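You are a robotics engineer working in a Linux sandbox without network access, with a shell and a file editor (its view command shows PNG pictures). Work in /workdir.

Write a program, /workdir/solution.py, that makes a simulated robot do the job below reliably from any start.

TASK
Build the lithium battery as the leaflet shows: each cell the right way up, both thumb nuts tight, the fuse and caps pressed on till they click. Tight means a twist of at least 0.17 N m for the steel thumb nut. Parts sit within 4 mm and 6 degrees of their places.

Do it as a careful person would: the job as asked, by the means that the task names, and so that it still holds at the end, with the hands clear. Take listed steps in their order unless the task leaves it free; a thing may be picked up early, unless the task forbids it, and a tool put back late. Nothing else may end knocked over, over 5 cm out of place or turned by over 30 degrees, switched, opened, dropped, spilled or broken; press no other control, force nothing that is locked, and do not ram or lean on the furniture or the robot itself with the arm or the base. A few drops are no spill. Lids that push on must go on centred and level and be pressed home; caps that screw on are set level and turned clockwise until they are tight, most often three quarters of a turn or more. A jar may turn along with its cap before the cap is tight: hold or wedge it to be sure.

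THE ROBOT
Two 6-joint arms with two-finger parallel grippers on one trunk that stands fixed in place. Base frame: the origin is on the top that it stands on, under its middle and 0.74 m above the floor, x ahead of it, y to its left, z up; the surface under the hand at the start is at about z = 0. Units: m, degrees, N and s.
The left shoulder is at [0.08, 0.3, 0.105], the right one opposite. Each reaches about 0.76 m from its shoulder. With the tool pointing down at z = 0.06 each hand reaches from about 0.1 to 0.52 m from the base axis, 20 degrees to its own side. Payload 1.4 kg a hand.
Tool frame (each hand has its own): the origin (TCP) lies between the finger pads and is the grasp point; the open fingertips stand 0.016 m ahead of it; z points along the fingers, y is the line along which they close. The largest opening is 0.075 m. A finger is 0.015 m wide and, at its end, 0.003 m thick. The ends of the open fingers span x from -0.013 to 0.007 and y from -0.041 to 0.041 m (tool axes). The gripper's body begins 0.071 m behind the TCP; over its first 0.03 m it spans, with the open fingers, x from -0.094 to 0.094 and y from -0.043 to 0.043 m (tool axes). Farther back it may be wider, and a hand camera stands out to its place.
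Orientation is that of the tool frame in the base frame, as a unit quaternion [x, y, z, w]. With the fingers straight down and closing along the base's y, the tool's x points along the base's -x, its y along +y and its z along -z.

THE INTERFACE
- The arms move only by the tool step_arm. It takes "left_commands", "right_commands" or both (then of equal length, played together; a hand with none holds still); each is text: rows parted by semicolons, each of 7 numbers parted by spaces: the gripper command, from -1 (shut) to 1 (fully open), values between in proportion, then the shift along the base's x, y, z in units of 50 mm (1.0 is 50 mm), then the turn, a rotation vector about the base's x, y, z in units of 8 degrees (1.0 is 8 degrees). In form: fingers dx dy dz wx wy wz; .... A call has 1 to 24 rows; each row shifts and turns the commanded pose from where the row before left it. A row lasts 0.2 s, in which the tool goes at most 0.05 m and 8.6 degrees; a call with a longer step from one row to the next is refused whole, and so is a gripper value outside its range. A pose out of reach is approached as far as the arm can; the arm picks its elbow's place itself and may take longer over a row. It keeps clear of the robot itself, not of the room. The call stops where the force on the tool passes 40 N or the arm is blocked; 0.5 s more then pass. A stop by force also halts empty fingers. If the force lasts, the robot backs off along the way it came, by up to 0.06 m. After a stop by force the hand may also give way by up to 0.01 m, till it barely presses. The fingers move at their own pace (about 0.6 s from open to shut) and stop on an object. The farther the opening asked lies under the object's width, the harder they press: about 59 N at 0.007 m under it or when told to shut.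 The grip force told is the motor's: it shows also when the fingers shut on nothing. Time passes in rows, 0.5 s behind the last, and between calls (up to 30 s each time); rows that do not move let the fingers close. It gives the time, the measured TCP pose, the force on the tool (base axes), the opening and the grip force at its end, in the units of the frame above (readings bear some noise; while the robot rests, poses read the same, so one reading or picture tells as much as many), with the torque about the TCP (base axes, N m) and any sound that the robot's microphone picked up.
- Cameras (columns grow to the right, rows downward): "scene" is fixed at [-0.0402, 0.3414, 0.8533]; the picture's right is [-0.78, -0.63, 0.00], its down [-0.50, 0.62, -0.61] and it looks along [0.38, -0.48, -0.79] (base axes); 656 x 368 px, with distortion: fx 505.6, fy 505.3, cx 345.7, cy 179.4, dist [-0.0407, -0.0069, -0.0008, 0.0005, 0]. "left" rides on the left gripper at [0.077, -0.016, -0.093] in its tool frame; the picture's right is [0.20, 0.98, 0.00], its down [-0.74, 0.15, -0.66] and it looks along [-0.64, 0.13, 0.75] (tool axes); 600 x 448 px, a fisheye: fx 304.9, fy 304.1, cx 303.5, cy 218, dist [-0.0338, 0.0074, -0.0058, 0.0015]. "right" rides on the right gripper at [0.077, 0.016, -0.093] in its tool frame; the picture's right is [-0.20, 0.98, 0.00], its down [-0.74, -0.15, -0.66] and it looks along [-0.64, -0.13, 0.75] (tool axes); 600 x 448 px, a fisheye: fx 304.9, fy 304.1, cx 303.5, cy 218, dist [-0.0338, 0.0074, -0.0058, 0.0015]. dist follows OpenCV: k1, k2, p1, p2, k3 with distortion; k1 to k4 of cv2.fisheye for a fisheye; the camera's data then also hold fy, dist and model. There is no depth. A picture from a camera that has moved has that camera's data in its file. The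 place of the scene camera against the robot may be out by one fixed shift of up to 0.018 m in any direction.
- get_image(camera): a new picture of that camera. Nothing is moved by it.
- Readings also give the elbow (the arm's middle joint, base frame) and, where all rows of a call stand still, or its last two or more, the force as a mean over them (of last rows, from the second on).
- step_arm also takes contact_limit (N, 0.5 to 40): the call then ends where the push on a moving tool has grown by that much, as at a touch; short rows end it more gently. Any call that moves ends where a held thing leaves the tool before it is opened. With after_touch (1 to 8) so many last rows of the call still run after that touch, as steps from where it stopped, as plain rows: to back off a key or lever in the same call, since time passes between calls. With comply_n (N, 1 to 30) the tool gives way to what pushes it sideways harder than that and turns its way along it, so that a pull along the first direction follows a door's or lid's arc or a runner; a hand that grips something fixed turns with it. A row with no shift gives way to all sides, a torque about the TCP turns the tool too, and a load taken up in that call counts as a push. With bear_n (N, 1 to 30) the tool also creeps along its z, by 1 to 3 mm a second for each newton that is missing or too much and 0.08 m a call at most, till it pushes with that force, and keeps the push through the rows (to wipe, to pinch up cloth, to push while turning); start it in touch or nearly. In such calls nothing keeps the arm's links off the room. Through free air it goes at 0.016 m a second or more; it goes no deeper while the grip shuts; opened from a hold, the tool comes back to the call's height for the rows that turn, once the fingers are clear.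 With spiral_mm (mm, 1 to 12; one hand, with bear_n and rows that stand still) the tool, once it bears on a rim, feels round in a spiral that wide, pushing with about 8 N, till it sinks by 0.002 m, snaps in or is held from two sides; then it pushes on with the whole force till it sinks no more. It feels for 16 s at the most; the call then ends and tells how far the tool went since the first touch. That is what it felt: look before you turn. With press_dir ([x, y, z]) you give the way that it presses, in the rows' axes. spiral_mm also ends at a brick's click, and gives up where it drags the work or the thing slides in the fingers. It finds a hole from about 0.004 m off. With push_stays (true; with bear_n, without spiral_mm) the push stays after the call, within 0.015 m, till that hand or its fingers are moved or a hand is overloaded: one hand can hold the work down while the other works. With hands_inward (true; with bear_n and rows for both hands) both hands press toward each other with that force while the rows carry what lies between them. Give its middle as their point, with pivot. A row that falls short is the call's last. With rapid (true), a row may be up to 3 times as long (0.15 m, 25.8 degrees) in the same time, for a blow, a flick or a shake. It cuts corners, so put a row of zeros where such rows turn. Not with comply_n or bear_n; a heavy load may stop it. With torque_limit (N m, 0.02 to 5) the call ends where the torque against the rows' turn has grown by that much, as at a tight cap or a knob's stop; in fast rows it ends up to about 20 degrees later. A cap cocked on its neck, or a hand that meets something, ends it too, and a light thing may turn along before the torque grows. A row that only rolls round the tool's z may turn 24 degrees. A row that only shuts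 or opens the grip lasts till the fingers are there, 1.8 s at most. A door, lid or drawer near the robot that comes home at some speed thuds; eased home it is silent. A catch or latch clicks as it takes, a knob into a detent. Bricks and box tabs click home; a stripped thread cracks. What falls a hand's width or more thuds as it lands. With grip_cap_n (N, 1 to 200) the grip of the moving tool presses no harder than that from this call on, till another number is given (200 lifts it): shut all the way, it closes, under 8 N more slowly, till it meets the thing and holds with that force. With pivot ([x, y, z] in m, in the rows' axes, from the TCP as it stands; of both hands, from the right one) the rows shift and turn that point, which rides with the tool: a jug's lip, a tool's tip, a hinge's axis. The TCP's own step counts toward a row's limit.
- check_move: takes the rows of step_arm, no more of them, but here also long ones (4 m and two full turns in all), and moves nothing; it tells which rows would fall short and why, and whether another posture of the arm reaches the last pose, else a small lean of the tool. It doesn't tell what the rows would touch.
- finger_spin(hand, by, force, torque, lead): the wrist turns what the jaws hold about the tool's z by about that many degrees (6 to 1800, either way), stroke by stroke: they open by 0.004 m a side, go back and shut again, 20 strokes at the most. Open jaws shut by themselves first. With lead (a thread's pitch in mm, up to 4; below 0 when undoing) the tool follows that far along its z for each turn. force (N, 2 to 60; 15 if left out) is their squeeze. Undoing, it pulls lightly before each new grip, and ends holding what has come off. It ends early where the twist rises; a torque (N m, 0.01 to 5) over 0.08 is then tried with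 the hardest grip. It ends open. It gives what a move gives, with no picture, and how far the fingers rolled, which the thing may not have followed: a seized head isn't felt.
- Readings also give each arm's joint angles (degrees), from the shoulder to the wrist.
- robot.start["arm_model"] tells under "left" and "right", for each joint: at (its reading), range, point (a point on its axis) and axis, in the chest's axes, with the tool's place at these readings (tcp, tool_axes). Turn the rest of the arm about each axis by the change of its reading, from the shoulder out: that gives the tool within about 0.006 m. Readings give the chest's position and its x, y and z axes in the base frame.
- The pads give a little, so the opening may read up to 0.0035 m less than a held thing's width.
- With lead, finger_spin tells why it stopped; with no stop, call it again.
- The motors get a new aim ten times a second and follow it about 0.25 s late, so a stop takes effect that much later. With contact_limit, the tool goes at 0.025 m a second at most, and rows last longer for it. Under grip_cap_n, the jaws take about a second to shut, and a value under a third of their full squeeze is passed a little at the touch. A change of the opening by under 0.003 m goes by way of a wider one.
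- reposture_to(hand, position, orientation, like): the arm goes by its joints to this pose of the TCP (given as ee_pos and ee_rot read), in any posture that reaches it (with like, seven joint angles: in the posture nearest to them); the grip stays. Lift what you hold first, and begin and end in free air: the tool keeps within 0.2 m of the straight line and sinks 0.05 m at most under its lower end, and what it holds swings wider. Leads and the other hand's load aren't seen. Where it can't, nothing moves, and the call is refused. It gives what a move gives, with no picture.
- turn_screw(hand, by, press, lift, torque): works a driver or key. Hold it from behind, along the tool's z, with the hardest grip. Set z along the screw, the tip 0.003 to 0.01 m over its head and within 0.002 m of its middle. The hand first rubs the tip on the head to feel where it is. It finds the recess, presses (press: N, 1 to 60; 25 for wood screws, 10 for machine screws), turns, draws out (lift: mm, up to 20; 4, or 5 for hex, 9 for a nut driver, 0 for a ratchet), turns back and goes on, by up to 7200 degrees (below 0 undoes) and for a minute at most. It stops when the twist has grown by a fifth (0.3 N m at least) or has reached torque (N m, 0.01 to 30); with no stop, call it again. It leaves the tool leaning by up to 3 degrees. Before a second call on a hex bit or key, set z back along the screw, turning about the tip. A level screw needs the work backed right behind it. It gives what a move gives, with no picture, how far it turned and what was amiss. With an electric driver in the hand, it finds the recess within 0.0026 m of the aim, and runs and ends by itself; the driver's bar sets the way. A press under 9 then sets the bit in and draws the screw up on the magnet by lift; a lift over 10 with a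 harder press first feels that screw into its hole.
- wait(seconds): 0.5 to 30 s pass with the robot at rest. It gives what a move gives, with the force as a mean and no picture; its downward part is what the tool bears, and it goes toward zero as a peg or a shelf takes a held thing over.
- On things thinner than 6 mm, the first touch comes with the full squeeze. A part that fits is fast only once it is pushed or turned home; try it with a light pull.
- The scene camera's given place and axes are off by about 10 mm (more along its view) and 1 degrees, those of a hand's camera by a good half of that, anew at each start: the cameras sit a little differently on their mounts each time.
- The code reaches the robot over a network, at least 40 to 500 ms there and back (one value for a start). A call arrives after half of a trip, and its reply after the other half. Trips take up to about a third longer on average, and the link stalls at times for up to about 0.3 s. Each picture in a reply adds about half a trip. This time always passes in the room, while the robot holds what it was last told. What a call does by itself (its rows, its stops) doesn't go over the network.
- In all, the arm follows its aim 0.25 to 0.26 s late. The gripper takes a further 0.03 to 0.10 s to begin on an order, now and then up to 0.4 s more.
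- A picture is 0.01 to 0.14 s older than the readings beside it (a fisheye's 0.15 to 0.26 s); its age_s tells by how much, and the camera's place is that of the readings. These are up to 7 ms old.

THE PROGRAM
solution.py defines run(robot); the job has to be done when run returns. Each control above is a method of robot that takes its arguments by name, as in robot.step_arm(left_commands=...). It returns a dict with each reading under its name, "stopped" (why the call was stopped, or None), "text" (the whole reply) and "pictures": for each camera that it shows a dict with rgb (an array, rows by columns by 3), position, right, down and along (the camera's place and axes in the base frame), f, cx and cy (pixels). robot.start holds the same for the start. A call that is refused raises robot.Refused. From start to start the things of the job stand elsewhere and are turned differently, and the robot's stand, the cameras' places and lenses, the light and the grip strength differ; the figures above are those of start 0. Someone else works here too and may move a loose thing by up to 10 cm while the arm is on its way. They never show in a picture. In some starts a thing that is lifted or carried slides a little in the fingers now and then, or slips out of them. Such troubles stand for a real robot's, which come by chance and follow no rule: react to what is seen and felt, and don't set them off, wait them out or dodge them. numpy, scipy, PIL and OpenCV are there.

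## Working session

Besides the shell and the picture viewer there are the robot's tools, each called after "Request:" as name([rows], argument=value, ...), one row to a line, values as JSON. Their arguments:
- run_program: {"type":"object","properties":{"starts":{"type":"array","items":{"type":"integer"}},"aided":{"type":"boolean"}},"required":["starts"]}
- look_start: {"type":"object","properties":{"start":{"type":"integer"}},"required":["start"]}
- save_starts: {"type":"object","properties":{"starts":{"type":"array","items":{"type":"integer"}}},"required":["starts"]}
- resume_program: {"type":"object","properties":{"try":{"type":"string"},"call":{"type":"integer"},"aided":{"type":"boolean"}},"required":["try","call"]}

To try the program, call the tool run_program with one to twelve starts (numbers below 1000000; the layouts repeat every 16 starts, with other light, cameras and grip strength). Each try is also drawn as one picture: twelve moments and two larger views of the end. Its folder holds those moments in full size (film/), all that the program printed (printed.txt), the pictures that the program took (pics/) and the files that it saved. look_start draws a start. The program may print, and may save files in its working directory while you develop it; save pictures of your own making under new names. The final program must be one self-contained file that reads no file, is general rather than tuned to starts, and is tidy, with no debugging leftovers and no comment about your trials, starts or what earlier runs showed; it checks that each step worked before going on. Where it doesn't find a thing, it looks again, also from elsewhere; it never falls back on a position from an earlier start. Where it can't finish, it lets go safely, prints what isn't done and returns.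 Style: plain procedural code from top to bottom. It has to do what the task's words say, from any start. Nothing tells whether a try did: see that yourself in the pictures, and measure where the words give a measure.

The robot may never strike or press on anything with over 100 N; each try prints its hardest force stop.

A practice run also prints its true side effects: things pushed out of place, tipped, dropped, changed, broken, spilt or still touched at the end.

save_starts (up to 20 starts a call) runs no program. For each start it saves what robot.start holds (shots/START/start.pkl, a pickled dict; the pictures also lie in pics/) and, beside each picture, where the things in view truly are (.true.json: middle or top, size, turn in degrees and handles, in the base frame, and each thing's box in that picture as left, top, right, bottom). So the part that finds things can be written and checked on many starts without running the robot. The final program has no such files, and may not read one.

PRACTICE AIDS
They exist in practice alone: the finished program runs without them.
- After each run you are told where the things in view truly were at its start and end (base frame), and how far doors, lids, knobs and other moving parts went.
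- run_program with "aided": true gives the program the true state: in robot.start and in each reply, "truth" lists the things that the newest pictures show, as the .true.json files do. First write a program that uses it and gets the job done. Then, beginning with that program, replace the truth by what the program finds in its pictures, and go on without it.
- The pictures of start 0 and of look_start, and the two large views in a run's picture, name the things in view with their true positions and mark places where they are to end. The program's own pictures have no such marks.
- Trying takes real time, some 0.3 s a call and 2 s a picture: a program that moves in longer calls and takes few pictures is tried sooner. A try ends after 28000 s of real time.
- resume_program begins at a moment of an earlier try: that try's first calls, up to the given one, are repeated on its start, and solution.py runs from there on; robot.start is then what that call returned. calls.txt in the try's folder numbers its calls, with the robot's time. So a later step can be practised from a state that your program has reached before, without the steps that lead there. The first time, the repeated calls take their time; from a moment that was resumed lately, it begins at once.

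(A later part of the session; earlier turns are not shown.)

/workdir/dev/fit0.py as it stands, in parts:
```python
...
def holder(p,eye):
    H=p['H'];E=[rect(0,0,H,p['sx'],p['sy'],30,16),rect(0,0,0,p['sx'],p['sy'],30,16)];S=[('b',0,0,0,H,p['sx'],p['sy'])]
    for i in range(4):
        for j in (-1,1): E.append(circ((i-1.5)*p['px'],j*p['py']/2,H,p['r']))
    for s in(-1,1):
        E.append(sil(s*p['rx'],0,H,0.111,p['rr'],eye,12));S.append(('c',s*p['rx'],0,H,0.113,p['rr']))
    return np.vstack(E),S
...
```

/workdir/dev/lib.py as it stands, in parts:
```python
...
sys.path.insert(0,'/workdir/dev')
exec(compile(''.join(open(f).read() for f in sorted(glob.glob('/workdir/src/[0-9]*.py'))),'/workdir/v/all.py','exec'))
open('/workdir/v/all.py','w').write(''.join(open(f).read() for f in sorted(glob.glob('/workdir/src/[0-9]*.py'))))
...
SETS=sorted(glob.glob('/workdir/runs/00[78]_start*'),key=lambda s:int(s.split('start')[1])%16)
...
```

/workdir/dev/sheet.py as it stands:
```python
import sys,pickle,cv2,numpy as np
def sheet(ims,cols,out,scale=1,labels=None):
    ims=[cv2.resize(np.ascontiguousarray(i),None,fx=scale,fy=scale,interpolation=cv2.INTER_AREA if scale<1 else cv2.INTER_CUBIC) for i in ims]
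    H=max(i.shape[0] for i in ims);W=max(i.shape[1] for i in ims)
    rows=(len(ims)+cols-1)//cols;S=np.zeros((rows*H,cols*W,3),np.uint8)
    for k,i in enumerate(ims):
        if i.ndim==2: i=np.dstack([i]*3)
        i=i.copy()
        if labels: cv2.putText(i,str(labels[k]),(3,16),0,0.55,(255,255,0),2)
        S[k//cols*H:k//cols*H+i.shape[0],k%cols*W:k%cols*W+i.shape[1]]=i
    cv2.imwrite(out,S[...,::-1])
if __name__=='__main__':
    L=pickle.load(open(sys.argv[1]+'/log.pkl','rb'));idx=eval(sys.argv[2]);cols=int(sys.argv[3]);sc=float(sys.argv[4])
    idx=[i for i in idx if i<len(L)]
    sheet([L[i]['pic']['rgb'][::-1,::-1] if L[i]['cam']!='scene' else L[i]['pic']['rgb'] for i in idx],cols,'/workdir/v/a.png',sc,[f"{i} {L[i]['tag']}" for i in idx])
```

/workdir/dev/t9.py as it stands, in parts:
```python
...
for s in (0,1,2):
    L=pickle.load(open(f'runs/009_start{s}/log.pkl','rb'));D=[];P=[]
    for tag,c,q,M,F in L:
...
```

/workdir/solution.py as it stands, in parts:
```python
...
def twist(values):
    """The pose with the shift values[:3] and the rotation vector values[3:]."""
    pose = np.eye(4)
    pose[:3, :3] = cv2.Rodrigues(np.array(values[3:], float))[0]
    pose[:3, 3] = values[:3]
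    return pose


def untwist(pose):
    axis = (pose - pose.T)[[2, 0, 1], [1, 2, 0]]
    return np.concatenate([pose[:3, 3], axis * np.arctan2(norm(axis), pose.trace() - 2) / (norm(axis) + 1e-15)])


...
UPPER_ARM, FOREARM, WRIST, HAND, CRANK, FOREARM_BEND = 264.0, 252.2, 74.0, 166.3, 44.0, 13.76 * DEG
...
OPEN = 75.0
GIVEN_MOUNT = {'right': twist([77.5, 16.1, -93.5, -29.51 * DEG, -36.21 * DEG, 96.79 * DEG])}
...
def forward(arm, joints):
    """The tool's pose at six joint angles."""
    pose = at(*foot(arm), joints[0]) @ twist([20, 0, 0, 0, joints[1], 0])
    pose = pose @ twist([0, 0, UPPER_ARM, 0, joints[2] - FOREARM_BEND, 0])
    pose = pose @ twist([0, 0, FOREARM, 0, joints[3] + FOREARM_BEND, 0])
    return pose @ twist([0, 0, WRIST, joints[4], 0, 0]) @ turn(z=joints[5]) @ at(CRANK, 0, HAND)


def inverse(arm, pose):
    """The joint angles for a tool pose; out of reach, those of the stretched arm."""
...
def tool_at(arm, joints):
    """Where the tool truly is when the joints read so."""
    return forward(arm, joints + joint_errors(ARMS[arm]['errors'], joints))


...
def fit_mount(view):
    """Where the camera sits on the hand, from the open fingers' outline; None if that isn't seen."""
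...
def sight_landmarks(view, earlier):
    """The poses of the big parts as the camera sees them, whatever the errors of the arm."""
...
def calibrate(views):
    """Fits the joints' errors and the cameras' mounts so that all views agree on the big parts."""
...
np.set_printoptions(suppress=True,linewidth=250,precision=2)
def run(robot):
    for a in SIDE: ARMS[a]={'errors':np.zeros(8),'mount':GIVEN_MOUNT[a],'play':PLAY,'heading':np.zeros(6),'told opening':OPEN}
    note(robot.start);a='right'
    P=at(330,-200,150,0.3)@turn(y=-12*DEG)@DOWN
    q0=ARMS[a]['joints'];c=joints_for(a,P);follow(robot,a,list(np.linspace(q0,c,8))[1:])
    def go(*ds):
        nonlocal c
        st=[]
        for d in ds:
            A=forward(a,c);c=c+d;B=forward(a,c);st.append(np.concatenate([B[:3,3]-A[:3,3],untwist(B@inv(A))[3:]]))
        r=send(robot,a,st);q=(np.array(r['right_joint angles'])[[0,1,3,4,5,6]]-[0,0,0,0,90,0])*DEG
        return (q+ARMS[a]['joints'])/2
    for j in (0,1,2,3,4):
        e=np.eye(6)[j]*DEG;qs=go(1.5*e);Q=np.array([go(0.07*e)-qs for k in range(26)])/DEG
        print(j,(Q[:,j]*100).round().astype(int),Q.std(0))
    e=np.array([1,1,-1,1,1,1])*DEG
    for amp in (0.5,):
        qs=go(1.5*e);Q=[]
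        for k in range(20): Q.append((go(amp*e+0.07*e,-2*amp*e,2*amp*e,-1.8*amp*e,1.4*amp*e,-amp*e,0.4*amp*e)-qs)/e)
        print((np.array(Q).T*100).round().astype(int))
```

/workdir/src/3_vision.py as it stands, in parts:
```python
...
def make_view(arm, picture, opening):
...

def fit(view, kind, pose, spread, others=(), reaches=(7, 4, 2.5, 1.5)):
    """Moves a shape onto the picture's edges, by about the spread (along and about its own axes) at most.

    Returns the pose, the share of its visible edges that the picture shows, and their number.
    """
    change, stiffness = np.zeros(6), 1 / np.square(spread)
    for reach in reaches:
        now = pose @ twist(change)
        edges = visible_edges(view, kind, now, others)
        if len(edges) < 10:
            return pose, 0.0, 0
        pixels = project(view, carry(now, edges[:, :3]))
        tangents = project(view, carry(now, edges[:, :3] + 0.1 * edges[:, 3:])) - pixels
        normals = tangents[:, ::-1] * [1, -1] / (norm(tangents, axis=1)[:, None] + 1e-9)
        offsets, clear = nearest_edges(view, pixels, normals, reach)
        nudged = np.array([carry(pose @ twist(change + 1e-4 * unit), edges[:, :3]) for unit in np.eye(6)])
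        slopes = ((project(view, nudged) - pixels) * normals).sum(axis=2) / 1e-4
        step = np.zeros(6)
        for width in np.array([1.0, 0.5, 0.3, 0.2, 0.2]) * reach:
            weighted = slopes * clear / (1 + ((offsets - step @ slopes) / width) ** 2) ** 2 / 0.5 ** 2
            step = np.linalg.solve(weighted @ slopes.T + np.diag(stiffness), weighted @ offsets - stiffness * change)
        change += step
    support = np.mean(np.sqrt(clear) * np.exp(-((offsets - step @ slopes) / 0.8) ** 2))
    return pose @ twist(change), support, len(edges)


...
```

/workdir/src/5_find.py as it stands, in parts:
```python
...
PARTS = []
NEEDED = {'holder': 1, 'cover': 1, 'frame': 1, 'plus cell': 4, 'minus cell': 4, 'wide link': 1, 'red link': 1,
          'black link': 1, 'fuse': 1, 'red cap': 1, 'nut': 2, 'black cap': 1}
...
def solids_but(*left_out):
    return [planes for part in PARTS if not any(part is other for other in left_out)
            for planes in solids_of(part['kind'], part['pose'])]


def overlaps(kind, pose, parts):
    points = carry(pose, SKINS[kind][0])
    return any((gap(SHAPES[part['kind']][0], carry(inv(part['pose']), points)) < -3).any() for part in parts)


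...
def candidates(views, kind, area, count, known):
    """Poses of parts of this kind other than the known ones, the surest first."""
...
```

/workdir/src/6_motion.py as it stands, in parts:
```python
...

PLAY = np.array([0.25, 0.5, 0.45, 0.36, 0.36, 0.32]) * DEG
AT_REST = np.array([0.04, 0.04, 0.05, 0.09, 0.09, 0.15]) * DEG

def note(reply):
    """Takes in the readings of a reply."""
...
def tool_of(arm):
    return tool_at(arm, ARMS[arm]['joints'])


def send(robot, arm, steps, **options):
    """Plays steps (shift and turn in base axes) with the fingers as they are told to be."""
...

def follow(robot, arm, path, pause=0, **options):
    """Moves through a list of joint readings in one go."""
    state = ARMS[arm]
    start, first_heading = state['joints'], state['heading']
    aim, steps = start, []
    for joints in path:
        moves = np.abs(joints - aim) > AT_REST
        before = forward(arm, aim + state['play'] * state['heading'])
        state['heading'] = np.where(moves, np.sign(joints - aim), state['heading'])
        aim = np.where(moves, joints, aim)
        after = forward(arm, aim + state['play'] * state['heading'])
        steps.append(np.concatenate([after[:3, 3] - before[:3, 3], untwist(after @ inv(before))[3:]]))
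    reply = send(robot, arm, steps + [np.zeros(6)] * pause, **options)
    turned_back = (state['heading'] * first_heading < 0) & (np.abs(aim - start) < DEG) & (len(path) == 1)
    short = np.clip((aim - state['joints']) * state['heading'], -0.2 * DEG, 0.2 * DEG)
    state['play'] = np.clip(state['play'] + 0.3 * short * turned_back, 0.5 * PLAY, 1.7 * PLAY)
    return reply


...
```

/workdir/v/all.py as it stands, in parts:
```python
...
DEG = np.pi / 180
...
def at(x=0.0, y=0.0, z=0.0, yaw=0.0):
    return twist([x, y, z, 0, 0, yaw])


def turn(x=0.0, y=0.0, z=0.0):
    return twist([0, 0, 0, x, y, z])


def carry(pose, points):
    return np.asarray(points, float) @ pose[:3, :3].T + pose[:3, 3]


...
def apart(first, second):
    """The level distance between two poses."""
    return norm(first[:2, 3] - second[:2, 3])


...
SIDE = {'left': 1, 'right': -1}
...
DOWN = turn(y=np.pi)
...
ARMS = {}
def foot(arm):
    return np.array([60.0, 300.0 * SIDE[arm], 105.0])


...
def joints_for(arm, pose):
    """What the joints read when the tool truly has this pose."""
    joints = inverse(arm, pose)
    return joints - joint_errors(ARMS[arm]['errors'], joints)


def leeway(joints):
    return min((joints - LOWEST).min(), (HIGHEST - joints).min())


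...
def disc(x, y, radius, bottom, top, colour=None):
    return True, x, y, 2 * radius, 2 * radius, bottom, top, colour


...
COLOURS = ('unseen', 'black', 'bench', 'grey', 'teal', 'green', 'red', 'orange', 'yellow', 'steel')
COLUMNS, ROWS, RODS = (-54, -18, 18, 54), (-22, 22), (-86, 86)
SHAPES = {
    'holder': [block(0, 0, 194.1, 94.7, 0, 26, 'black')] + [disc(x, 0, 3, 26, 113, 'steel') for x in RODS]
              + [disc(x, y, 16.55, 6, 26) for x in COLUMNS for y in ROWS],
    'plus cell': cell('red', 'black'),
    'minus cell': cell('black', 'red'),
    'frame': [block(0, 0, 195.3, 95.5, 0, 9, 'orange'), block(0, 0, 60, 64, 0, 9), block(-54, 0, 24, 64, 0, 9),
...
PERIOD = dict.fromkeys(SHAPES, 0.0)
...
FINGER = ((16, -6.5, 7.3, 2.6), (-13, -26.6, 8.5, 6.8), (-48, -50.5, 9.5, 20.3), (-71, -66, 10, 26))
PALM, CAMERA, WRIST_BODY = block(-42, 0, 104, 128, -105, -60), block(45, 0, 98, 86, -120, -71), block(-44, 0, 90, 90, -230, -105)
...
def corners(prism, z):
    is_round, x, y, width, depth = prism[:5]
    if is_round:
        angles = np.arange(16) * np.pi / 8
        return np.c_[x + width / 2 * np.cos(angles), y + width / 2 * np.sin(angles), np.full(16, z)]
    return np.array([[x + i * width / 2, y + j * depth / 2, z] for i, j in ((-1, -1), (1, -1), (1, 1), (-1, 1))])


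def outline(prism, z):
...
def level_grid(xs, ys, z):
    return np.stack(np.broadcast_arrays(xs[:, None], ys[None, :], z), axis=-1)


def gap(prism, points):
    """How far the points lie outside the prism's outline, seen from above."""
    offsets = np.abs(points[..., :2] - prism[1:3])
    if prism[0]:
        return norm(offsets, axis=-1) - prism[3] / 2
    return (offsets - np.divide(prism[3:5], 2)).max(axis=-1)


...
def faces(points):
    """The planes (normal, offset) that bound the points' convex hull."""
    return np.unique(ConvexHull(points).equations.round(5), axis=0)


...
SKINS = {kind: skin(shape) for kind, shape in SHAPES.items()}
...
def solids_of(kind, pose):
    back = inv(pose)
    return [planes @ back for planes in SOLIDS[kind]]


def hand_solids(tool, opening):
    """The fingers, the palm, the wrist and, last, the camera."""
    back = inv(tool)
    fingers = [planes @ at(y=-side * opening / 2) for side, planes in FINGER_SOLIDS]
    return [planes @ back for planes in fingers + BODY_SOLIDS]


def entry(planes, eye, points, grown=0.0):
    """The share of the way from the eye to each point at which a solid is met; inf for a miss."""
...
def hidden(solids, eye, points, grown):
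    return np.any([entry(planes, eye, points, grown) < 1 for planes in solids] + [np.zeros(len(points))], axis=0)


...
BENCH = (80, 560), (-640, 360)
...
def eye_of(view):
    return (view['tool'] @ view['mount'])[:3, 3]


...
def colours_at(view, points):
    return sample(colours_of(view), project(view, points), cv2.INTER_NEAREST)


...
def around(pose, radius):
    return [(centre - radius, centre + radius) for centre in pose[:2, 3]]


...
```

```bash
cd /workdir
cat >> src/5_find.py <<'E'

def find_parts(views, kinds, area):
    """Adds to PARTS the parts of these kinds that are still missing."""
    def missing(kind):
        return NEEDED[kind] - sum(part['kind'] == kind for part in PARTS)

    found = [(sure, kind, pose) for kind in kinds if missing(kind)
             for pose, sure in candidates(views, kind, area, NEEDED[kind] + 6, PARTS)]
    for sure, kind, pose in sorted(found, key=lambda entry: -entry[0]):
        if sure > SURE and missing(kind) and not overlaps(kind, pose, PARTS):
            PARTS.append({'kind': kind, 'pose': pose, 'seat': None, 'sure': sure})


def part_of(kind):
    return next(part for part in PARTS if part['kind'] == kind)


def marks_shown(views, pose):
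    """Above zero where the holder's red plus marks are seen as this pose expects them, below where they lack."""
    marks = carry(pose, [[[x + dx, -47.5, 13 + dz] for dx in (-3, 0, 3) for dz in (-3, 0, 3)] for x in COLUMNS[::2]])
    votes = 0
    for view in views:
        towards = eye_of(view) - marks.mean(axis=(0, 1))
        facing = -towards @ pose[:3, 1] / norm(towards)
        for mark, seen in zip(marks, colours_at(view, marks)):
            if facing > 0.3 and seen.all() and not hidden(solids_but(part_of('holder')), eye_of(view), mark, 2).any():
                votes += facing * (1 if (seen == COLOURS.index('red')).sum() > 1 else -1)
    return votes


# ---------------------------------------------------------------- the room

# The wall on the right, the leaflet ahead and the wiring board on the left, as solids.
ROOM = {}
LEAFLET_LEAN, BOARD_HEIGHT = 0.3, 95


def first_run(covered):
    """For each row, the index at which a long covered stretch begins; NaN where there is none."""
    runs = np.lib.stride_tricks.sliding_window_view(covered, 12, axis=1).all(axis=2)
    return np.where(runs.any(axis=1), runs.argmax(axis=1), np.nan)


def map_room(views):
    """Finds where the bare bench ends around the holder. Returns the area in which parts can lie."""
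    x, y = part_of('holder')['pose'][:2, 3]
    xs, ys = np.arange(200, 700, 4), y + np.arange(-560, 561, 4)
    grid = level_grid(xs, ys, 0)
    seen = np.array([colours_at(view, grid) for view in views])
    covered = (seen > 0).any(axis=0) & ~(seen == COLOURS.index('bench')).any(axis=0)
    for part in PARTS:
        covered &= gap(SHAPES[part['kind']][0], carry(inv(part['pose']), grid)) > 3
    middle, near = len(ys) // 2, xs < 480
    wall = y - 4 * np.nanpercentile(first_run(covered[near, middle::-1]), 60)
    board = y + 4 * np.nanmedian(np.append(first_run(covered[near, middle:]), 140))
    feet = 480 + 4 * first_run(covered[~near].T)
    usual = np.nanmedian(feet[np.abs(ys - y) < 150])
    on = (np.abs(feet - usual) < 20) & (ys > wall + 20) & (ys < board - 20)
    line_of_foot = np.polyfit(ys[on], feet[on], 1)
    ends = np.percentile(ys[on], [1, 99]) + [-5, 5]
    ROOM['leaflet'] = faces([(np.polyval(line_of_foot, end) + dx, end, z) for end in ends
                             for dx, z in ((0, 0), (200, 0), (300 * LEAFLET_LEAN, 300))])
    ROOM['wall'] = np.array([[0, 1, 0, -wall]])
    ROOM['board'] = np.array([[0, -1, 0, board], [0, 0, 1, -BOARD_HEIGHT]])
    return (60, usual + 40), (wall, board)

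E
sed -i "s/^STANDING = .*/&\nSURE = 0.25/" src/5_find.py
cat > src/7_plan.py <<'E'

# ---------------------------------------------------------------- room to move

CRUISE = 138
POSTS = np.vstack([outline(disc(x, y, 55, 0, 0), z)[:, :3] for x, y, top in ((0, 0, 400), (60, 300, 150), (60, -300, 150))
                   for z in range(0, top, 10)])
BODY_CORNERS = np.vstack([corners(prism, z) for prism in (PALM, CAMERA, WRIST_BODY) for z in prism[5:7]])


def obstacles(*left_out):
    """Points on everything that stands on the bench."""
    return np.vstack([POSTS] + [carry(part['pose'], SKINS[part['kind']][0]) for part in PARTS
                                if not any(part is other for other in left_out)])


def extremes(tool, opening, load=None):
    """The corners of the hand and of its load, which is a kind of part with its pose in the hand."""
    tips = [(x, side * (opening / 2 + thick), z) for z, *ends, thick in FINGER[:3] for x in ends for side in (-1, 1)]
    held = [carry(load[1], corners(prism, z)) for prism in SHAPES[load[0]] for z in prism[5:7]] if load else []
    return carry(tool, np.vstack([tips, BODY_CORNERS, *held]))


def distance(solids, points):
    """About how far the nearest point lies outside the solids."""
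    return min((points @ planes[:, :3].T + planes[:, 3]).max(axis=1).min(initial=99) for planes in solids)


def clearance(tool, opening, points, load=None):
    """The least distance, up to 15 mm, from the hand and its load to these points and to the room."""
    outer = extremes(tool, opening, load)
    near = points[np.all((points > outer.min(axis=0) - 15) & (points < outer.max(axis=0) + 15), axis=1)]
    solids = hand_solids(tool, opening) + (solids_of(load[0], tool @ load[1]) if load else [])
    return min(15, distance(solids, near), distance(ROOM.values(), extremes(tool, opening)), outer[12:, 2].min() if not load else 15)


def leaned(arm, pose):
    """The pose with the fingers leaning outward just so far that the arm reaches it; None if it can't."""
    out = pose[:2, 3] - foot(arm)[:2]
    axis = np.array([out[1], -out[0], 0]) / norm(out)
    for angle in np.arange(0, 51, 2.5) * DEG:
        tilted = pose.copy()
        tilted[:3, :3] = turn(*axis * angle)[:3, :3] @ pose[:3, :3]
        if leeway(joints_for(arm, tilted)) > 3 * DEG:
            return tilted
    return None


def column(arm, pose, opening, load=None):
    """Poses straight up from this one until the hand and its load are above all parts."""
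    poses = [pose]
    while poses[-1] is not None and extremes(poses[-1], opening, load)[:, 2].min() < CRUISE:
        poses.append(leaned(arm, at(z=15 * len(poses)) @ pose))
    return None if poses[-1] is None else poses


# ---------------------------------------------------------------- choosing a grasp
# A grip is (x, y, turns, width, height of the fingertips, top of what they hold, cost).

QUARTERS, ALL_ROUND = np.arange(4) * np.pi / 2, np.arange(24) * np.pi / 12
ALONG_Y, ALONG_X = QUARTERS[::2], QUARTERS[1::2]
GRIPS = {
    'plus cell': [(0, 0, [0], 32, 46, 70, 0), (0, 0, [0], 32, 56, 70, 0.3)],
    'frame': [(x, 0, ALONG_X, 12, 1.5, 9, 0) for x in (-36, 36)] + [(0, y, ALONG_Y, 15.8, 1.5, 9, 0.1) for y in (-40, 40)],
    'red link': [(0, -12, ALL_ROUND, 14, 12, 25, 0)],
    'wide link': [(0, 0, ALONG_Y, 15, 6.5, 17, 0), (0, 0, ALONG_X, 27, 6.5, 17, 0.1)],
    'cover': [(0, 24, ALONG_Y, 12, 18, 31, 0), (0, 24, ALONG_X, 52, 18, 31, 0.3)],
    'nut': [(0, 0, [0], 23.6, 4.5, 17, 0)],
    'fuse': [(0, 0, ALONG_Y, 17, 13, 26, 0), (0, 0, ALONG_X, 22, 13, 26, 0)],
    'red cap': [(0, 0, [0], 20, 4, 17, 0)],
}
GRIPS.update({'minus cell': GRIPS['plus cell'], 'black link': GRIPS['red link'], 'black cap': GRIPS['red cap']})
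TILTS = np.array([0, 8, 16, 24, 32, 40]) * DEG
PICK_ROOM, RELEASE_ROOM = 13, 6


def grasps_of(kind):
    """Ways to hold a part: the tool's pose in the part's frame, the width held and a cost."""
    for (x, y, turns, width, tips, top, cost), tilt in itertools.product(GRIPS[kind], TILTS):
        half = (top - tips) / 2
        for yaw in turns:
            tool = at(x, y, tips + half * np.cos(tilt) + 7 * np.sin(tilt), yaw) @ turn(y=-tilt) @ DOWN @ at(z=half - 16)
            if distance(hand_solids(tool, width + RELEASE_ROOM), SKINS[kind][0]) > 1:
                yield tool, width, cost + tilt ** 2 * 2


def alike(kind, pose):
    """The poses in which a part looks as in this one."""
    return [pose @ at(yaw=yaw) for yaw in (np.arange(0, 6.2, PERIOD[kind]) if PERIOD[kind] else ALL_ROUND)]


def access(arm, kind, pose, grasp, opening, straight, points):
    """The cost of holding a part in this pose and of the way up from there; inf where it can't be done.

    The first stretch of that way, of the length straight, is made without leaning.
    """
    tool, load = pose @ grasp, (kind, inv(grasp))
    slack = min(leeway(joints_for(arm, at(z=height) @ tool)) for height in (-3, straight)) / DEG
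    if slack < 3:
        return np.inf
    room = clearance(tool, opening, points)
    poses = column(arm, tool, opening, load) if room > 1 else None
    if poses is None:
        return np.inf
    for above in poses[1:]:
        room = min(room, clearance(above, opening, points, load if above[2, 3] > tool[2, 3] + straight else None))
        if room < 1:
            return np.inf
    return 2 / min(room, 8) + 2 / min(slack, 12)


def plan(part, goals, straight):
    """The best way to bring a part into one of the goal poses, or None."""
    kind, points, best = part['kind'], obstacles(part), {'cost': np.inf}
    for (grasp, width, cost), arm in itertools.product(sorted(grasps_of(kind), key=lambda entry: entry[2]), SIDE):
        if cost + 0.83 > best['cost']:
            break
        picks = [(access(arm, kind, pose, grasp, width + PICK_ROOM, 20, points), pose) for pose in alike(kind, part['pose'])]
        pick_cost, start = min(picks, key=lambda entry: entry[0])
        if cost + pick_cost + 0.41 < best['cost']:
            places = [(access(arm, kind, pose, grasp, width + RELEASE_ROOM, straight, points), pose)
                      for goal in goals for pose in alike(kind, goal)]
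            place_cost, end = min(places, key=lambda entry: entry[0])
            if cost + pick_cost + place_cost < best['cost']:
                best = {'cost': cost + pick_cost + place_cost, 'arm': arm, 'grasp': grasp, 'width': width, 'start': start, 'end': end}
    return best if best['cost'] < np.inf else None

E
cat > dev/t6.py <<'E'
exec(open('/workdir/dev/lib.py').read())
def go(d):
    n=d.split('start')[1];V,A=pickle.load(open('/workdir/v/cal%s.pkl'%n,'rb'));ARMS.update(A);PARTS.clear();t=time.time();txt=''
    for v in V: v.pop('colours',0)
    find_parts(V,['holder'],BENCH);find_parts(V,['cover','frame'],around(PARTS[0]['pose'],400))
    area=map_room(V)
    for g in (['plus cell','minus cell'],['wide link','red link','black link'],['fuse','red cap','nut','black cap']): find_parts(V,g,area)
    H=PARTS[0]['pose'];m=marks_shown(V,H)-marks_shown(V,H@at(yaw=np.pi))
    if m<0: PARTS[0]['pose']=H@at(yaw=np.pi)
    for k in NEEDED: txt+=' '+k[0]+k.split()[-1][0]+''.join(' %d'%(p['sure']*100) for p in PARTS if p['kind']==k)
    print(n,len(PARTS),txt,'m%.1f'%m,np.round(np.ravel(area))[1:],'t%.0f'%(time.time()-t),flush=True)
    pickle.dump((list(PARTS),dict(ROOM)),open('/workdir/v/parts%s.pkl'%n,'wb'))
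if __name__=='__main__':
    from multiprocessing import Pool
    cv2.setNumThreads(1)
    Pool(2).map(go,SETS[:int(sys.argv[1])],1)
E
export OMP_NUM_THREADS=1 OPENBLAS_NUM_THREADS=1; python3 dev/t6.py 20
```

```text
16 19  hh 62 cc 70 ff 91 pc 58 57 50 48 mc 56 55 45 44 wl 67 rl 67 bl 48 ff 59 rc 57 nn 63 54 bc 59 m-5.2 [ 596. -496.  256.] t11
32 19  hh 62 cc 70 ff 92 pc 57 55 47 46 mc 53 48 41 40 wl 69 rl 56 bl 62 ff 56 rc 60 nn 64 62 bc 66 m-5.8 [ 596. -495.  261.] t11
17 19  hh 72 cc 71 ff 92 pc 60 56 53 30 mc 61 53 46 38 wl 60 rl 47 bl 53 ff 55 rc 60 nn 70 67 bc 72 m-2.0 [ 600. -593.  159.] t10
33 19  hh 65 cc 62 ff 86 pc 58 55 47 27 mc 57 49 47 27 wl 59 rl 53 bl 54 ff 51 rc 57 nn 64 61 bc 66 m-0.4 [ 600. -591.  157.] t10
18 19  hh 66 cc 65 ff 91 pc 60 55 49 47 mc 66 56 48 44 wl 69 rl 62 bl 67 ff 57 rc 58 nn 66 62 bc 66 m-3.3 [ 576. -702.   46.] t11
34 19  hh 64 cc 69 ff 91 pc 57 50 44 43 mc 50 43 43 39 wl 73 rl 52 bl 57 ff 54 rc 53 nn 63 58 bc 69 m-3.7 [ 604. -707.   41.] t12
35 19  hh 63 cc 53 ff 92 pc 62 58 57 50 mc 60 59 52 40 wl 71 rl 52 bl 57 ff 40 rc 53 nn 62 58 bc 56 m5.3 [ 580. -505.  243.] t11
19 19  hh 65 cc 65 ff 90 pc 63 56 47 47 mc 55 54 47 33 wl 68 rl 60 bl 51 ff 42 rc 54 nn 66 60 bc 69 m4.3 [ 580. -509.  239.] t11
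21 19  hh 64 cc 69 ff 93 pc 61 61 54 35 mc 55 54 38 31 wl 69 rl 59 bl 65 ff 51 rc 59 nn 59 58 bc 64 m3.7 [ 576. -598.  150.] t11
22 19  hh 65 cc 72 ff 92 pc 61 47 45 43 mc 52 48 42 31 wl 71 rl 56 bl 71 ff 44 rc 61 nn 68 64 bc 53 m-5.3 [ 592. -512.  244.] t11
38 19  hh 66 cc 69 ff 88 pc 63 54 48 46 mc 56 53 46 34 wl 70 rl 56 bl 65 ff 49 rc 57 nn 70 60 bc 56 m-5.4 [ 588. -509.  243.] t11
23 19  hh 63 cc 69 ff 93 pc 63 63 52 48 mc 61 45 45 35 wl 71 rl 59 bl 64 ff 53 rc 61 nn 68 58 bc 60 m-4.0 [ 604. -589.  163.] t12
40 19  hh 60 cc 63 ff 94 pc 64 58 57 51 mc 61 57 55 38 wl 66 rl 67 bl 59 ff 53 rc 62 nn 61 59 bc 70 m-5.2 [ 580. -601.  147.] t11
24 19  hh 58 cc 67 ff 85 pc 56 56 55 50 mc 62 56 50 34 wl 57 rl 33 bl 51 ff 44 rc 48 nn 63 56 bc 61 m-5.3 [ 580. -601.  147.] t12
25 19  hh 65 cc 66 ff 94 pc 59 57 45 38 mc 61 60 39 36 wl 69 rl 55 bl 58 ff 55 rc 55 nn 63 61 bc 76 m-5.4 [ 592. -702.   50.] t12
27 19  hh 62 cc 65 ff 93 pc 55 55 55 52 mc 56 51 45 43 wl 70 rl 66 bl 62 ff 53 rc 61 nn 72 63 bc 71 m-4.2 [ 596. -593.  159.] t11
28 19  hh 60 cc 62 ff 89 pc 61 55 49 47 mc 62 49 45 30 wl 67 rl 58 bl 58 ff 53 rc 60 nn 63 58 bc 61 m-6.4 [ 592. -600.  148.] t11
29 19  hh 66 cc 70 ff 96 pc 62 57 41 39 mc 57 48 41 32 wl 70 rl 62 bl 63 ff 50 rc 56 nn 65 63 bc 76 m-2.6 [ 596. -488.  264.] t12
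30 19  hh 65 cc 67 ff 90 pc 62 57 50 46 mc 49 47 46 37 wl 72 rl 62 bl 62 ff 51 rc 65 nn 69 66 bc 62 m-4.9 [ 604. -490.  262.] t11
31 19  hh 62 cc 66 ff 89 pc 62 60 55 44 mc 57 49 39 39 wl 71 rl 62 bl 64 ff 52 rc 47 nn 62 61 bc 69 m-3.0 [ 584. -699.   49.] t11
```

```bash
cd /workdir && cat > dev/t10.py <<'E'
exec(open('/workdir/dev/lib.py').read())
def go(n):
    V,A=pickle.load(open('/workdir/v/cal%s.pkl'%n,'rb'));ARMS.update(A);P,R=pickle.load(open('/workdir/v/parts%s.pkl'%n,'rb'));PARTS[:]=P;ROOM.update(R)
    H=PARTS[0]['pose'];t=time.time();txt=''
    def do(p,goals,straight,last=True):
        nonlocal txt
        b=plan(p,goals,straight)
        if b: 
            p['pose']=b['end'];p['seat']=1;txt+=' %s%s:%s%d/%.1f'%(p['kind'][0],p['kind'].split()[-1][0],b['arm'][0].upper(),round(np.arccos(-b['grasp'][2,2])/DEG),b['cost'])
        elif last: txt+=' %s:FAIL(%d,%d)'%(p['kind'],*p['pose'][:2,3]);p['pose']=goals[0];p['seat']=1
        return b
    free={'plus cell':[H@at(x,y,6) for x in COLUMNS[::2] for y in ROWS],'minus cell':[H@at(x,y,6) for x in COLUMNS[1::2] for y in ROWS]}
    for k in range(8):
        C=sorted([p for p in PARTS if 'cell' in p['kind'] and not p['seat']],key=lambda p:-norm(p['pose'][:2,3]-foot('right')[:2]))
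        for p in C:
            if do(p,free[p['kind']],25,p is C[-1]) or p is C[-1]: break
        free[p['kind']]=[g for g in free[p['kind']] if apart(g,p['pose'])>1]
    do(part_of('frame'),[H@at(z=76)],42)
    for k,x in(('red link',-54),('wide link',0),('black link',54)): do(part_of(k),[H@at(x,0,76)],14)
    do(part_of('cover'),[H@at(z=85)],34)
    for p,x in zip([p for p in PARTS if p['kind']=='nut'],RODS): do(p,[H@at(x,0,106)],12)
    do(part_of('fuse'),[H@at(0,-20,100)],13)
    for k,x in(('red cap',-54),('black cap',54)): do(part_of(k),[H@at(x,-12,101)],18)
    print('L%d'%(n%16),txt,'t%.0f'%(time.time()-t),flush=True)
if __name__=='__main__':
    from multiprocessing import Pool
    Pool(2).map(go,[32,17,18,19,21,22,23,24,25,27,28,29,30,31][:int(sys.argv[1])],1)
E
export OMP_NUM_THREADS=1 OPENBLAS_NUM_THREADS=1; timeout 550 python3 dev/t10.py 2
```

```text
L1  pc:R40/1.8 mc:R16/1.0 mc:R16/1.0 pc:R0/1.1 mc:R0/0.9 pc:R0/1.2 mc:R0/1.2 pc:R8/1.2 ff:R8/1.5 rl:R0/0.9 wl:R8/1.0 black link:FAIL(489,1) cc:R8/1.1 nn:R0/0.9 nn:R16/1.0 ff:R8/1.1 rc:R24/1.6 bc:R32/1.7 t21
L0  pc:L0/0.9 mc:L16/1.0 mc:L24/1.2 pc:R24/1.4 pc:R16/1.3 mc:R16/1.3 mc:R8/1.2 pc:R16/1.5 ff:R24/1.6 rl:L16/1.1 wl:R0/1.6 bl:R24/1.7 cc:R16/1.2 nn:L16/1.0 nn:R8/0.9 ff:R24/1.4 rc:R16/1.2 bc:R24/1.4 t25
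```

```bash
cd /workdir && export OMP_NUM_THREADS=1 OPENBLAS_NUM_THREADS=1; timeout 570 python3 dev/t10.py 14 | sed 's/\/[0-9.]*//g'
```

```text
L1  pc:R40 mc:R16 mc:R16 pc:R0 mc:R0 pc:R0 mc:R0 pc:R8 ff:R8 rl:R0 wl:R8 black link:FAIL(489,1) cc:R8 nn:R0 nn:R16 ff:R8 rc:R24 bc:R32 t21
L0  pc:L0 mc:L16 mc:L24 pc:R24 pc:R16 mc:R16 mc:R8 pc:R16 ff:R24 rl:L16 wl:R0 bl:R24 cc:R16 nn:L16 nn:R8 ff:R24 rc:R16 bc:R24 t25
L2  mc:R0 mc:R0 pc:R0 mc:R0 pc:R0 mc:R0 pc:R0 pc:R0 ff:R0 rl:R0 wl:R0 bl:R0 cc:R8 nn:R32 nn:R0 fuse:FAIL(254,-329) rc:R0 bc:R0 t18
L3  pc:L16 mc:L16 mc:R16 mc:R16 pc:R0 mc:R16 pc:R0 pc:R0 ff:R0 rl:R24 wl:R8 bl:R8 cover:FAIL(412,-442) nn:R0 nn:L24 ff:R24 rc:R8 bc:R0 t22
L5  pc:R24 mc:R0 pc:R0 mc:R0 mc:R0 mc:R0 pc:R0 pc:R0 ff:R8 rl:R0 wl:R24 bl:R0 cc:R0 nn:R0 nn:R24 ff:R24 rc:R40 bc:R0 t23
L6  mc:L24 pc:R16 pc:R16 mc:R0 mc:R8 mc:R0 pc:R0 pc:R0 ff:R0 red link:FAIL(556,127) wl:L40 bl:R8 cc:R0 nn:R8 nn:R0 ff:R24 rc:R24 bc:R0 t23
L7  mc:R24 pc:R16 mc:R16 pc:R16 pc:R8 mc:R0 pc:R0 mc:R0 ff:R16 red link:FAIL(532,87) wl:R0 bl:R8 cc:R16 nn:R24 nn:R8 ff:R0 rc:R24 bc:R8 t22
L8  mc:R16 pc:R16 pc:R0 pc:R0 mc:R0 mc:R0 pc:R0 mc:R0 ff:R0 red link:FAIL(132,-211) wl:R16 bl:R0 cc:R0 nn:R0 nn:R0 ff:R24 rc:R32 bc:R24 t21
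L9  mc:R0 pc:R0 pc:R0 pc:R0 mc:R0 mc:R0 mc:R0 pc:R0 ff:R8 rl:R0 wl:R16 bl:R8 cc:R16 nn:R24 nn:R24 ff:R24 rc:R0 bc:R24 t18
L11  mc:R32 pc:R24 pc:R0 mc:R8 pc:R0 mc:R0 mc:R0 pc:R0 ff:R16 rl:R32 wl:R0 bl:R8 cc:R8 nn:R0 nn:R8 ff:R16 rc:R0 bc:R24 t22
L12  mc:R16 mc:R16 pc:R0 mc:R0 pc:R0 mc:R0 pc:R0 pc:R0 ff:R16 rl:R24 wl:R40 bl:R8 cc:R0 nn:R0 nn:R0 ff:R24 rc:R0 bc:R0 t19
L13  mc:L16 pc:L16 pc:L24 mc:R24 pc:L16 mc:R16 pc:R8 mc:R8 ff:R8 rl:R8 wl:R8 bl:R8 cc:R8 nn:L16 nn:L40 ff:R24 rc:R16 black cap:FAIL(159,-275) t20
L14  pc:L0 pc:L16 mc:R24 mc:R16 pc:R16 mc:R0 mc:R0 pc:R0 ff:R8 rl:L16 wl:R0 bl:R8 cc:R16 nn:L24 nn:R8 ff:R16 rc:L24 bc:R8 t17
L15  pc:R16 mc:R0 pc:R0 pc:R0 mc:R0 mc:R0 mc:R0 pc:R0 ff:R8 rl:R0 wl:R8 bl:R8 cc:R8 nn:R24 nn:R8 ff:R0 rc:R24 bc:R24 t19
```

```bash
cd /workdir && python3 - <<'E'
p='src/3_vision.py';s=open(p).read()
s=s.replace('''def fit(view, kind, pose, spread, others=(), reaches=(7, 4, 2.5, 1.5)):
    """Moves a shape onto the picture's edges, by about the spread (along and about its own axes) at most.
''','''def fit(view, kind, pose, spread, others=(), reaches=(7, 4, 2.5, 1.5), axes=None):
    """Moves a shape onto the picture's edges, by about the spread (along and about its own or the given axes).
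''')
s=s.replace('''    change, stiffness = np.zeros(6), 1 / np.square(spread)
    for reach in reaches:
        now = pose @ twist(change)''','''    axes = pose if axes is None else axes
    change, stiffness, within = np.zeros(6), 1 / np.square(spread), inv(axes) @ pose
    for reach in reaches:
        now = axes @ twist(change) @ within''')
s=s.replace("carry(pose @ twist(change + 1e-4 * unit), edges","carry(axes @ twist(change + 1e-4 * unit) @ within, edges").replace("return pose @ twist(change), support","return axes @ twist(change) @ within, support")
open(p,'w').write(s)
p='src/6_motion.py';s=open(p).read()
a=s.index("def follow(")
s=s[:a]+'''def steps_between(arm, aims):
    poses = [forward(arm, joints) for joints in aims]
    return [np.concatenate([after[:3, 3] - before[:3, 3], untwist(after @ inv(before))[3:]])
            for before, after in zip(poses, poses[1:])]


def follow(robot, arm, path, **options):
    """Moves through a list of joint readings in one go."""
    state = ARMS[arm]
    last = state['joints']
    aims = [last + PLAY * state['heading']]
    for joints in path:
        moves = np.abs(joints - last) > AT_REST
        state['heading'] = np.where(moves, np.sign(joints - last), state['heading'])
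        last = np.where(moves, joints, last)
        aims.append(joints + PLAY * state['heading'])
    return send(robot, arm, steps_between(arm, aims), **options)


def quiet_swing(arm, joints):
    """Directions in which all joints can swing together while the fingertips move least."""
    tip = forward(arm, joints) @ at(z=20)
    shifts = np.array([(forward(arm, joints + swing) @ at(z=20) - tip)[:3, 3] for swing in np.diag(SWING)])
    signs = np.array(list(itertools.product((1,), *[(1, -1)] * 5)))
    return signs[norm(signs @ shifts, axis=1).argmin()]


def nudge(robot, arm, goal):
    """Makes a small move exactly: a dying tremble of all joints keeps them from sticking short of it."""
    state = ARMS[arm]
    joints = joints_for(arm, goal)
    if state['heading'].any() or state['swing'] is None:
        state['swing'] = SWING * quiet_swing(arm, joints)
    aims = [state['joints'] + PLAY * state['heading']] + [joints + share * state['swing'] for share in TREMBLE]
    state['heading'] = np.zeros(6)
    return send(robot, arm, steps_between(arm, aims))


def miss(pose, goal):
    """How far a pose is from its goal in mm; height and turn count less."""
    turned = untwist(inv(goal) @ pose)[3:]
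    return norm(np.concatenate([(pose - goal)[:3, 3] * [1, 1, 0.5], 0.5 * turned / DEG]))


def settle(robot, arm, goal, tolerance=0.8):
    """Nudges the tool onto a pose close by. Returns whether it got there."""
    for _ in range(6):
        if miss(tool_of(arm), goal) < tolerance:
            return True
        nudge(robot, arm, goal)
    return miss(tool_of(arm), goal) < tolerance


def straight(start, goal, step=15):
    """Poses on the straight way from one pose to another, without the first."""
    change = untwist(inv(start) @ goal)
    count = int(max(norm(change[:3]) / step, norm(change[3:]) / (5 * DEG))) + 1
    return [start @ twist(change * (index + 1) / count) for index in range(count)]


def slide(robot, arm, goal, step=15, **options):
    return follow(robot, arm, [joints_for(arm, pose) for pose in straight(tool_of(arm), goal, step)], **options)


def set_fingers(robot, arm, opening, **options):
    ARMS[arm]['told opening'] = opening
    return send(robot, arm, [np.zeros(6)] * 3, **options)

'''
s=s.replace("AT_REST = np.array([0.04, 0.04, 0.05, 0.09, 0.09, 0.15]) * DEG","""AT_REST = 0.15 * DEG
SWING = np.array([0.35, 0.55, 0.5, 0.5, 0.5, 0.45]) * DEG
TREMBLE = (1, -1, 1, -0.8, 0.6, -0.4, 0)""").replace("PLAY = np.array([0.25, 0.5, 0.45, 0.36, 0.36, 0.32])","PLAY = np.array([0.18, 0.45, 0.4, 0.3, 0.3, 0.28])")
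open(p,'w').write(s)
p='src/7_plan.py';s=open(p).read()
a=s.index("def clearance(");b=s.index("def leaned(")
s=s[:a]+'''def clearance(arm, tool, opening, points, load=None):
    """The least distance, up to 15 mm, from the elbow, the hand and its load to these points and to the room."""
    outer = extremes(tool, opening, load)
    near = points[np.all((points > outer.min(axis=0) - 15) & (points < outer.max(axis=0) + 15), axis=1)]
    solids = hand_solids(tool, opening) + (solids_of(load[0], tool @ load[1]) if load else [])
    swing, shoulder = inverse(arm, tool)[:2]
    elbow = foot(arm) + [0, np.sin(swing) * (20 + UPPER_ARM * np.sin(shoulder)) - 50, 200]
    return min(15, distance(solids, near), distance(ROOM.values(), np.vstack([outer, elbow])),
               carry(tool, BODY_CORNERS)[:, 2].min())


'''+s[b:]
s=s.replace("room = clearance(tool,","room = clearance(arm, tool,").replace("min(room, clearance(above,","min(room, clearance(arm, above,")
s=s.replace("for planes in solids)\n\n\ndef clearance","for planes in solids) if solids else 99\n\n\ndef clearance")
s=s.replace('''# ---------------------------------------------------------------- choosing a grasp''','''def sweep(stops):
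    """Joint readings on the way through a list of them, without the first."""
    return [joints for start, end in zip(stops, stops[1:])
            for joints in np.linspace(start, end, int(np.abs(end - start).max() / (4 * DEG)) + 2)[1:]]


def routes(arm, goal, opening, load):
    """Ways to a pose, the plainest first: straight; up, across and down; the same with the arm drawn in."""
    start = tool_of(arm)
    if miss(start, goal) < 60:
        yield [joints_for(arm, pose) for pose in straight(start, goal)]
    up, down = ([joints_for(arm, pose) for pose in column(arm, end, opening, load) or [end]] for end in (start, goal))
    for radius, height in ((None, None), (280, 230), (220, 280)):
        stops = [up[-1], down[-1]]
        if radius:
            hub = joints_for(arm, leaned(arm, at(*foot(arm)[:2], height) @ at(x=radius) @ DOWN))
            swing = np.clip((up[-1][0] + down[-1][0]) / 2, *sorted([-15 * DEG * SIDE[arm], -60 * DEG * SIDE[arm]]))
            stops[1:1] = [np.r_[turned, hub[1:5], end[5]] for turned, end in (
                (up[-1][0], up[-1]), (swing, up[-1]), (swing, down[-1]), (down[-1][0], down[-1]))]
        yield up[1:] + up[-1:] + sweep(stops) + down[::-1]


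def travel(robot, arm, goal):
    """Brings the tool to a pose in free air, clear of everything. Returns whether it got there."""
    held = ARMS[arm]['held']
    load, points = held and (held['kind'], held['in hand']), obstacles(held)
    opening = max(ARMS[arm]['opening'], ARMS[arm]['told opening'])
    wanted = min(9, *(clearance(arm, end, opening, points, load) - 1 for end in (tool_of(arm), goal)))
    tried = []
    for path in routes(arm, goal, opening, load):
        tried.append((min(clearance(arm, tool_at(arm, joints), opening, points, load) for joints in path), path))
        if tried[-1][0] >= wanted:
            break
    room, path = max(tried, key=lambda entry: entry[0])
    return room > min(0, wanted) and not follow(robot, arm, path + path[-1:])['stopped']


# ---------------------------------------------------------------- choosing a grasp''')
s=s.replace("opening, straight, points):","opening, upright, points):").replace("of the length straight,","of the length upright,").replace("(-3, straight)","(-3, upright)").replace("tool[2, 3] + straight","tool[2, 3] + upright").replace("goals, straight)","goals, upright)").replace("RELEASE_ROOM, straight,","RELEASE_ROOM, upright,")
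open(p,'w').write(s)
E
cat > src/8_survey.py <<'E'

# ---------------------------------------------------------------- looking round

GROUPS = (('cover', 'frame'), ('plus cell', 'minus cell'), ('wide link', 'red link', 'black link'),
          ('fuse', 'red cap', 'nut', 'black cap'))
# Where to look from: (x, y from the holder, yaw in degrees).
STATIONS = {'right': ((330, 0, 0), (340, -140, -25), (200, -160, -25), (300, 30, -60), (330, -20, 70), (340, 140, 35),
                      (210, 190, 20), (160, 40, 0)),
            'left': ((330, 330, 0), (170, 300, -10), (340, 170, -30), (220, 120, -60), (300, 40, -20))}


def look(robot, arm):
    return make_view(arm, robot.get_image(camera=arm)['pictures'][arm], ARMS[arm]['opening'])


def over(arm, x, y, yaw, height=178):
    """A pose for looking down, or None where the arm can't take one."""
    pose = leaned(arm, at(x, y, height, yaw) @ DOWN)
    return pose if pose is not None and -pose[2, 2] > np.cos(38 * DEG) and norm([x, y] - foot(arm)[:2]) > 150 else None


def park(robot, arm):
    """Draws an arm back to its own side."""
    pose = over(arm, 235, 300 * SIDE[arm] + (70 if arm == 'left' else -10), 0, 200)
    return miss(tool_of(arm), pose) < 30 or travel(robot, arm, pose)


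def take_turn(robot, arm):
    """Makes room for an arm."""
    return park(robot, 'left' if arm == 'right' else 'right')


def survey_view(robot, arm, x, y, yaw, views):
    """Looks from one place, if the arm gets there, and adds the view."""
    pose = over(arm, x, y, yaw)
    if pose is None or not take_turn(robot, arm) or not travel(robot, arm, pose):
        return
    view = look(robot, arm)
    mounts = [other['fitted mount'] for other in views if other['arm'] == arm and other['fitted mount'] is not None]
    view['fitted mount'] = fit_mount(view) if len(mounts) < 3 else None
    if view['fitted mount'] is not None and not mounts:
        ARMS[arm]['mount'] = view['mount'] = view['fitted mount']
    view['sightings'] = sight_landmarks(view, views)
    views.append(view)


def survey(robot):
    """Calibrates both arms on the big parts and finds all parts. Returns whether none is missing."""
    views = []
    for x, y, yaw in ((260, -210, 0), (300, -90, 20), (300, -310, -10), (220, 0, 30), (360, -180, 45)):
        survey_view(robot, 'right', x, y, yaw * DEG, views)
        if views and 'holder' in views[-1]['sightings']:
            break
    else:
        return False
    middle = (views[-1]['tool'] @ views[-1]['mount'] @ views[-1]['sightings']['holder'])[1, 3]
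    for dx, dy, dyaw in ((0, 0, 0), (-40, 50, 20), (30, 25, -15)):
        for arm, stations in STATIONS.items():
            for x, y, yaw in stations:
                survey_view(robot, arm, x + dx, middle + y + dy, (yaw + dyaw) * DEG, views)
            calibrate(views)
        PARTS.clear()
        find_parts(views, ['holder'], BENCH)
        if PARTS:
            holder = part_of('holder')
            find_parts(views, GROUPS[0], around(holder['pose'], 400))
            area = map_room(views)
            for kinds in GROUPS[1:]:
                find_parts(views, kinds, area)
            votes = marks_shown(views, holder['pose']) - marks_shown(views, holder['pose'] @ at(yaw=np.pi))
            holder['pose'] = holder['pose'] @ at(yaw=0 if votes > 0 else np.pi)
            if len(PARTS) == sum(NEEDED.values()) and abs(votes) > 1:
                return True
    return False


def begin(robot):
    PARTS.clear()
    ROOM.clear()
    for arm in SIDE:
        ARMS[arm] = {'errors': np.zeros(8), 'mount': GIVEN_MOUNT[arm], 'wood': np.array([0.25, 0.16, 0.075]),
                     'heading': np.zeros(6), 'swing': None, 'told opening': OPEN, 'held': None}
    note(robot.start)

E
cat > dev/hook.py <<'E'
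# ---- development hooks (not part of the final program)
import pickle,copy,time,base64,zlib,traceback
np.set_printoptions(suppress=True,linewidth=220,precision=1)
LOG=[];CALLS=[0];NP=[0];T0=time.time()
def show(M):
    v=untwist(M);return np.r_[v[:3],v[3:]/DEG]
class Wrap:
    def __init__(s,r): s.r=r;s.start=r.start;s.Refused=r.Refused
    def __getattr__(s,n):
        def f(**k):
            r=getattr(s.r,n)(**k);CALLS[0]+=1
            if n=='get_image': NP[0]+=1;s.pic=r['pictures'][k['camera']]
            else:
                s.last=r
                if r.get('stopped'): print('  STOP@%d'%CALLS[0],r['stopped'])
                for l in r['text'].split('\n'):
                    if not l.startswith(('t:','left','right','chest')) and l.strip(): print('  TEXT@%d'%CALLS[0],l[:300])
            return r
        return f
def state(): return copy.deepcopy(dict(ARMS=ARMS,PARTS=PARTS,ROOM=ROOM,calls=CALLS[0]))
_look=look
def look(robot,arm):
    import sys
    v=_look(robot,arm);p=dict(robot.pic);p['rgb']=cv2.imencode('.png',p['rgb'])[1]
    LOG.append(dict(tag=sys._getframe(1).f_code.co_name,arm=arm,pic=p,state=state()));return v
def mark(tag):
    LOG.append(dict(tag=tag,state=state()));print('# %s call %d pic %d t %.0f cpu %.0f'%(tag,CALLS[0],sum('pic' in e for e in LOG),time.time()-T0,time.process_time()))
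def run(robot):
    w=Wrap(robot)
    try:
        if 'STATE' in globals():
            s=pickle.loads(zlib.decompress(base64.b64decode(STATE)));ARMS.update(s['ARMS']);PARTS[:]=s['PARTS'];ROOM.update(s['ROOM']);CALLS[0]=s['calls']
        dev(w)
    except Exception: print(traceback.format_exc()[-1500:])
    pickle.dump(LOG,open('log.pkl','wb'))
E
cat > dev/mk.py <<'E'
# mk.py exp.py [run tag [k]]: solution.py = src + hooks + experiment (+ state at a mark of an earlier run)
import sys,glob,pickle,base64,zlib
src=''.join(open(f).read() for f in sorted(glob.glob('/workdir/src/[0-9]*.py')))
if len(sys.argv)>1:
    src=src.replace('def run(robot)','def main(robot)')+'\n'+open('/workdir/dev/hook.py').read()+'\n'+open(sys.argv[1]).read()
    if len(sys.argv)>2:
        L=[e for e in pickle.load(open(glob.glob('/workdir/runs/%s*'%sys.argv[2])[0]+'/log.pkl','rb')) if e['tag']==sys.argv[3]]
        s=L[int(sys.argv[4]) if len(sys.argv)>4 else 0]['state'];print('resume at call',s['calls'])
        src+='\nSTATE=%r\n'%base64.b64encode(zlib.compress(pickle.dumps(s)))
open('/workdir/solution.py','w').write(src)
E
cat >> dev/lib.py <<'E'
def load(run):
    return pickle.load(open(glob.glob('/workdir/runs/%s*'%run)[0]+'/log.pkl','rb'))
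def restore(e):
    import copy
    s=copy.deepcopy(e['state']);ARMS.update(s['ARMS']);PARTS[:]=s['PARTS'];ROOM.clear();ROOM.update(s['ROOM'])
    if 'pic' in e:
        p=dict(e['pic']);p['rgb']=cv2.imdecode(p['rgb'],1);return make_view(e['arm'],p,ARMS[e['arm']]['opening'])
def pics(run): return [e for e in load(run) if 'pic' in e]
E
cat > dev/e6.py <<'E'
def dev(robot):
    begin(robot);print(survey(robot),len(PARTS),[round(p['sure'],2) for p in PARTS]);mark('surveyed')
    for a in SIDE: print(ARMS[a]['errors']/DEG,show(inv(GIVEN_MOUNT[a])@ARMS[a]['mount']))
    park(robot,'left')
    for yaw in (0,-60,70):
        travel(robot,'right',over('right',250,-110,yaw*DEG,190))
        if yaw==0: travel(robot,'left',leaned('left',at(250,100,260,-90*DEG)@turn(y=-40*DEG)@DOWN))
        look(robot,'left');LOG[-1]['state']['ARMS']['right']['joints']=ARMS['right']['joints']
    travel(robot,'right',over('right',250,-290,0,190));look(robot,'left')
    for k in range(8):
        g=at(*np.random.normal(0,1.5,3))@tool_of('right');E=[]
        for i in range(4): nudge(robot,'right',g);E.append(miss(tool_of('right'),g))
        print(np.round(E,2).tolist())
E
python3 dev/mk.py dev/e6.py
```

```text
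(no output)
```

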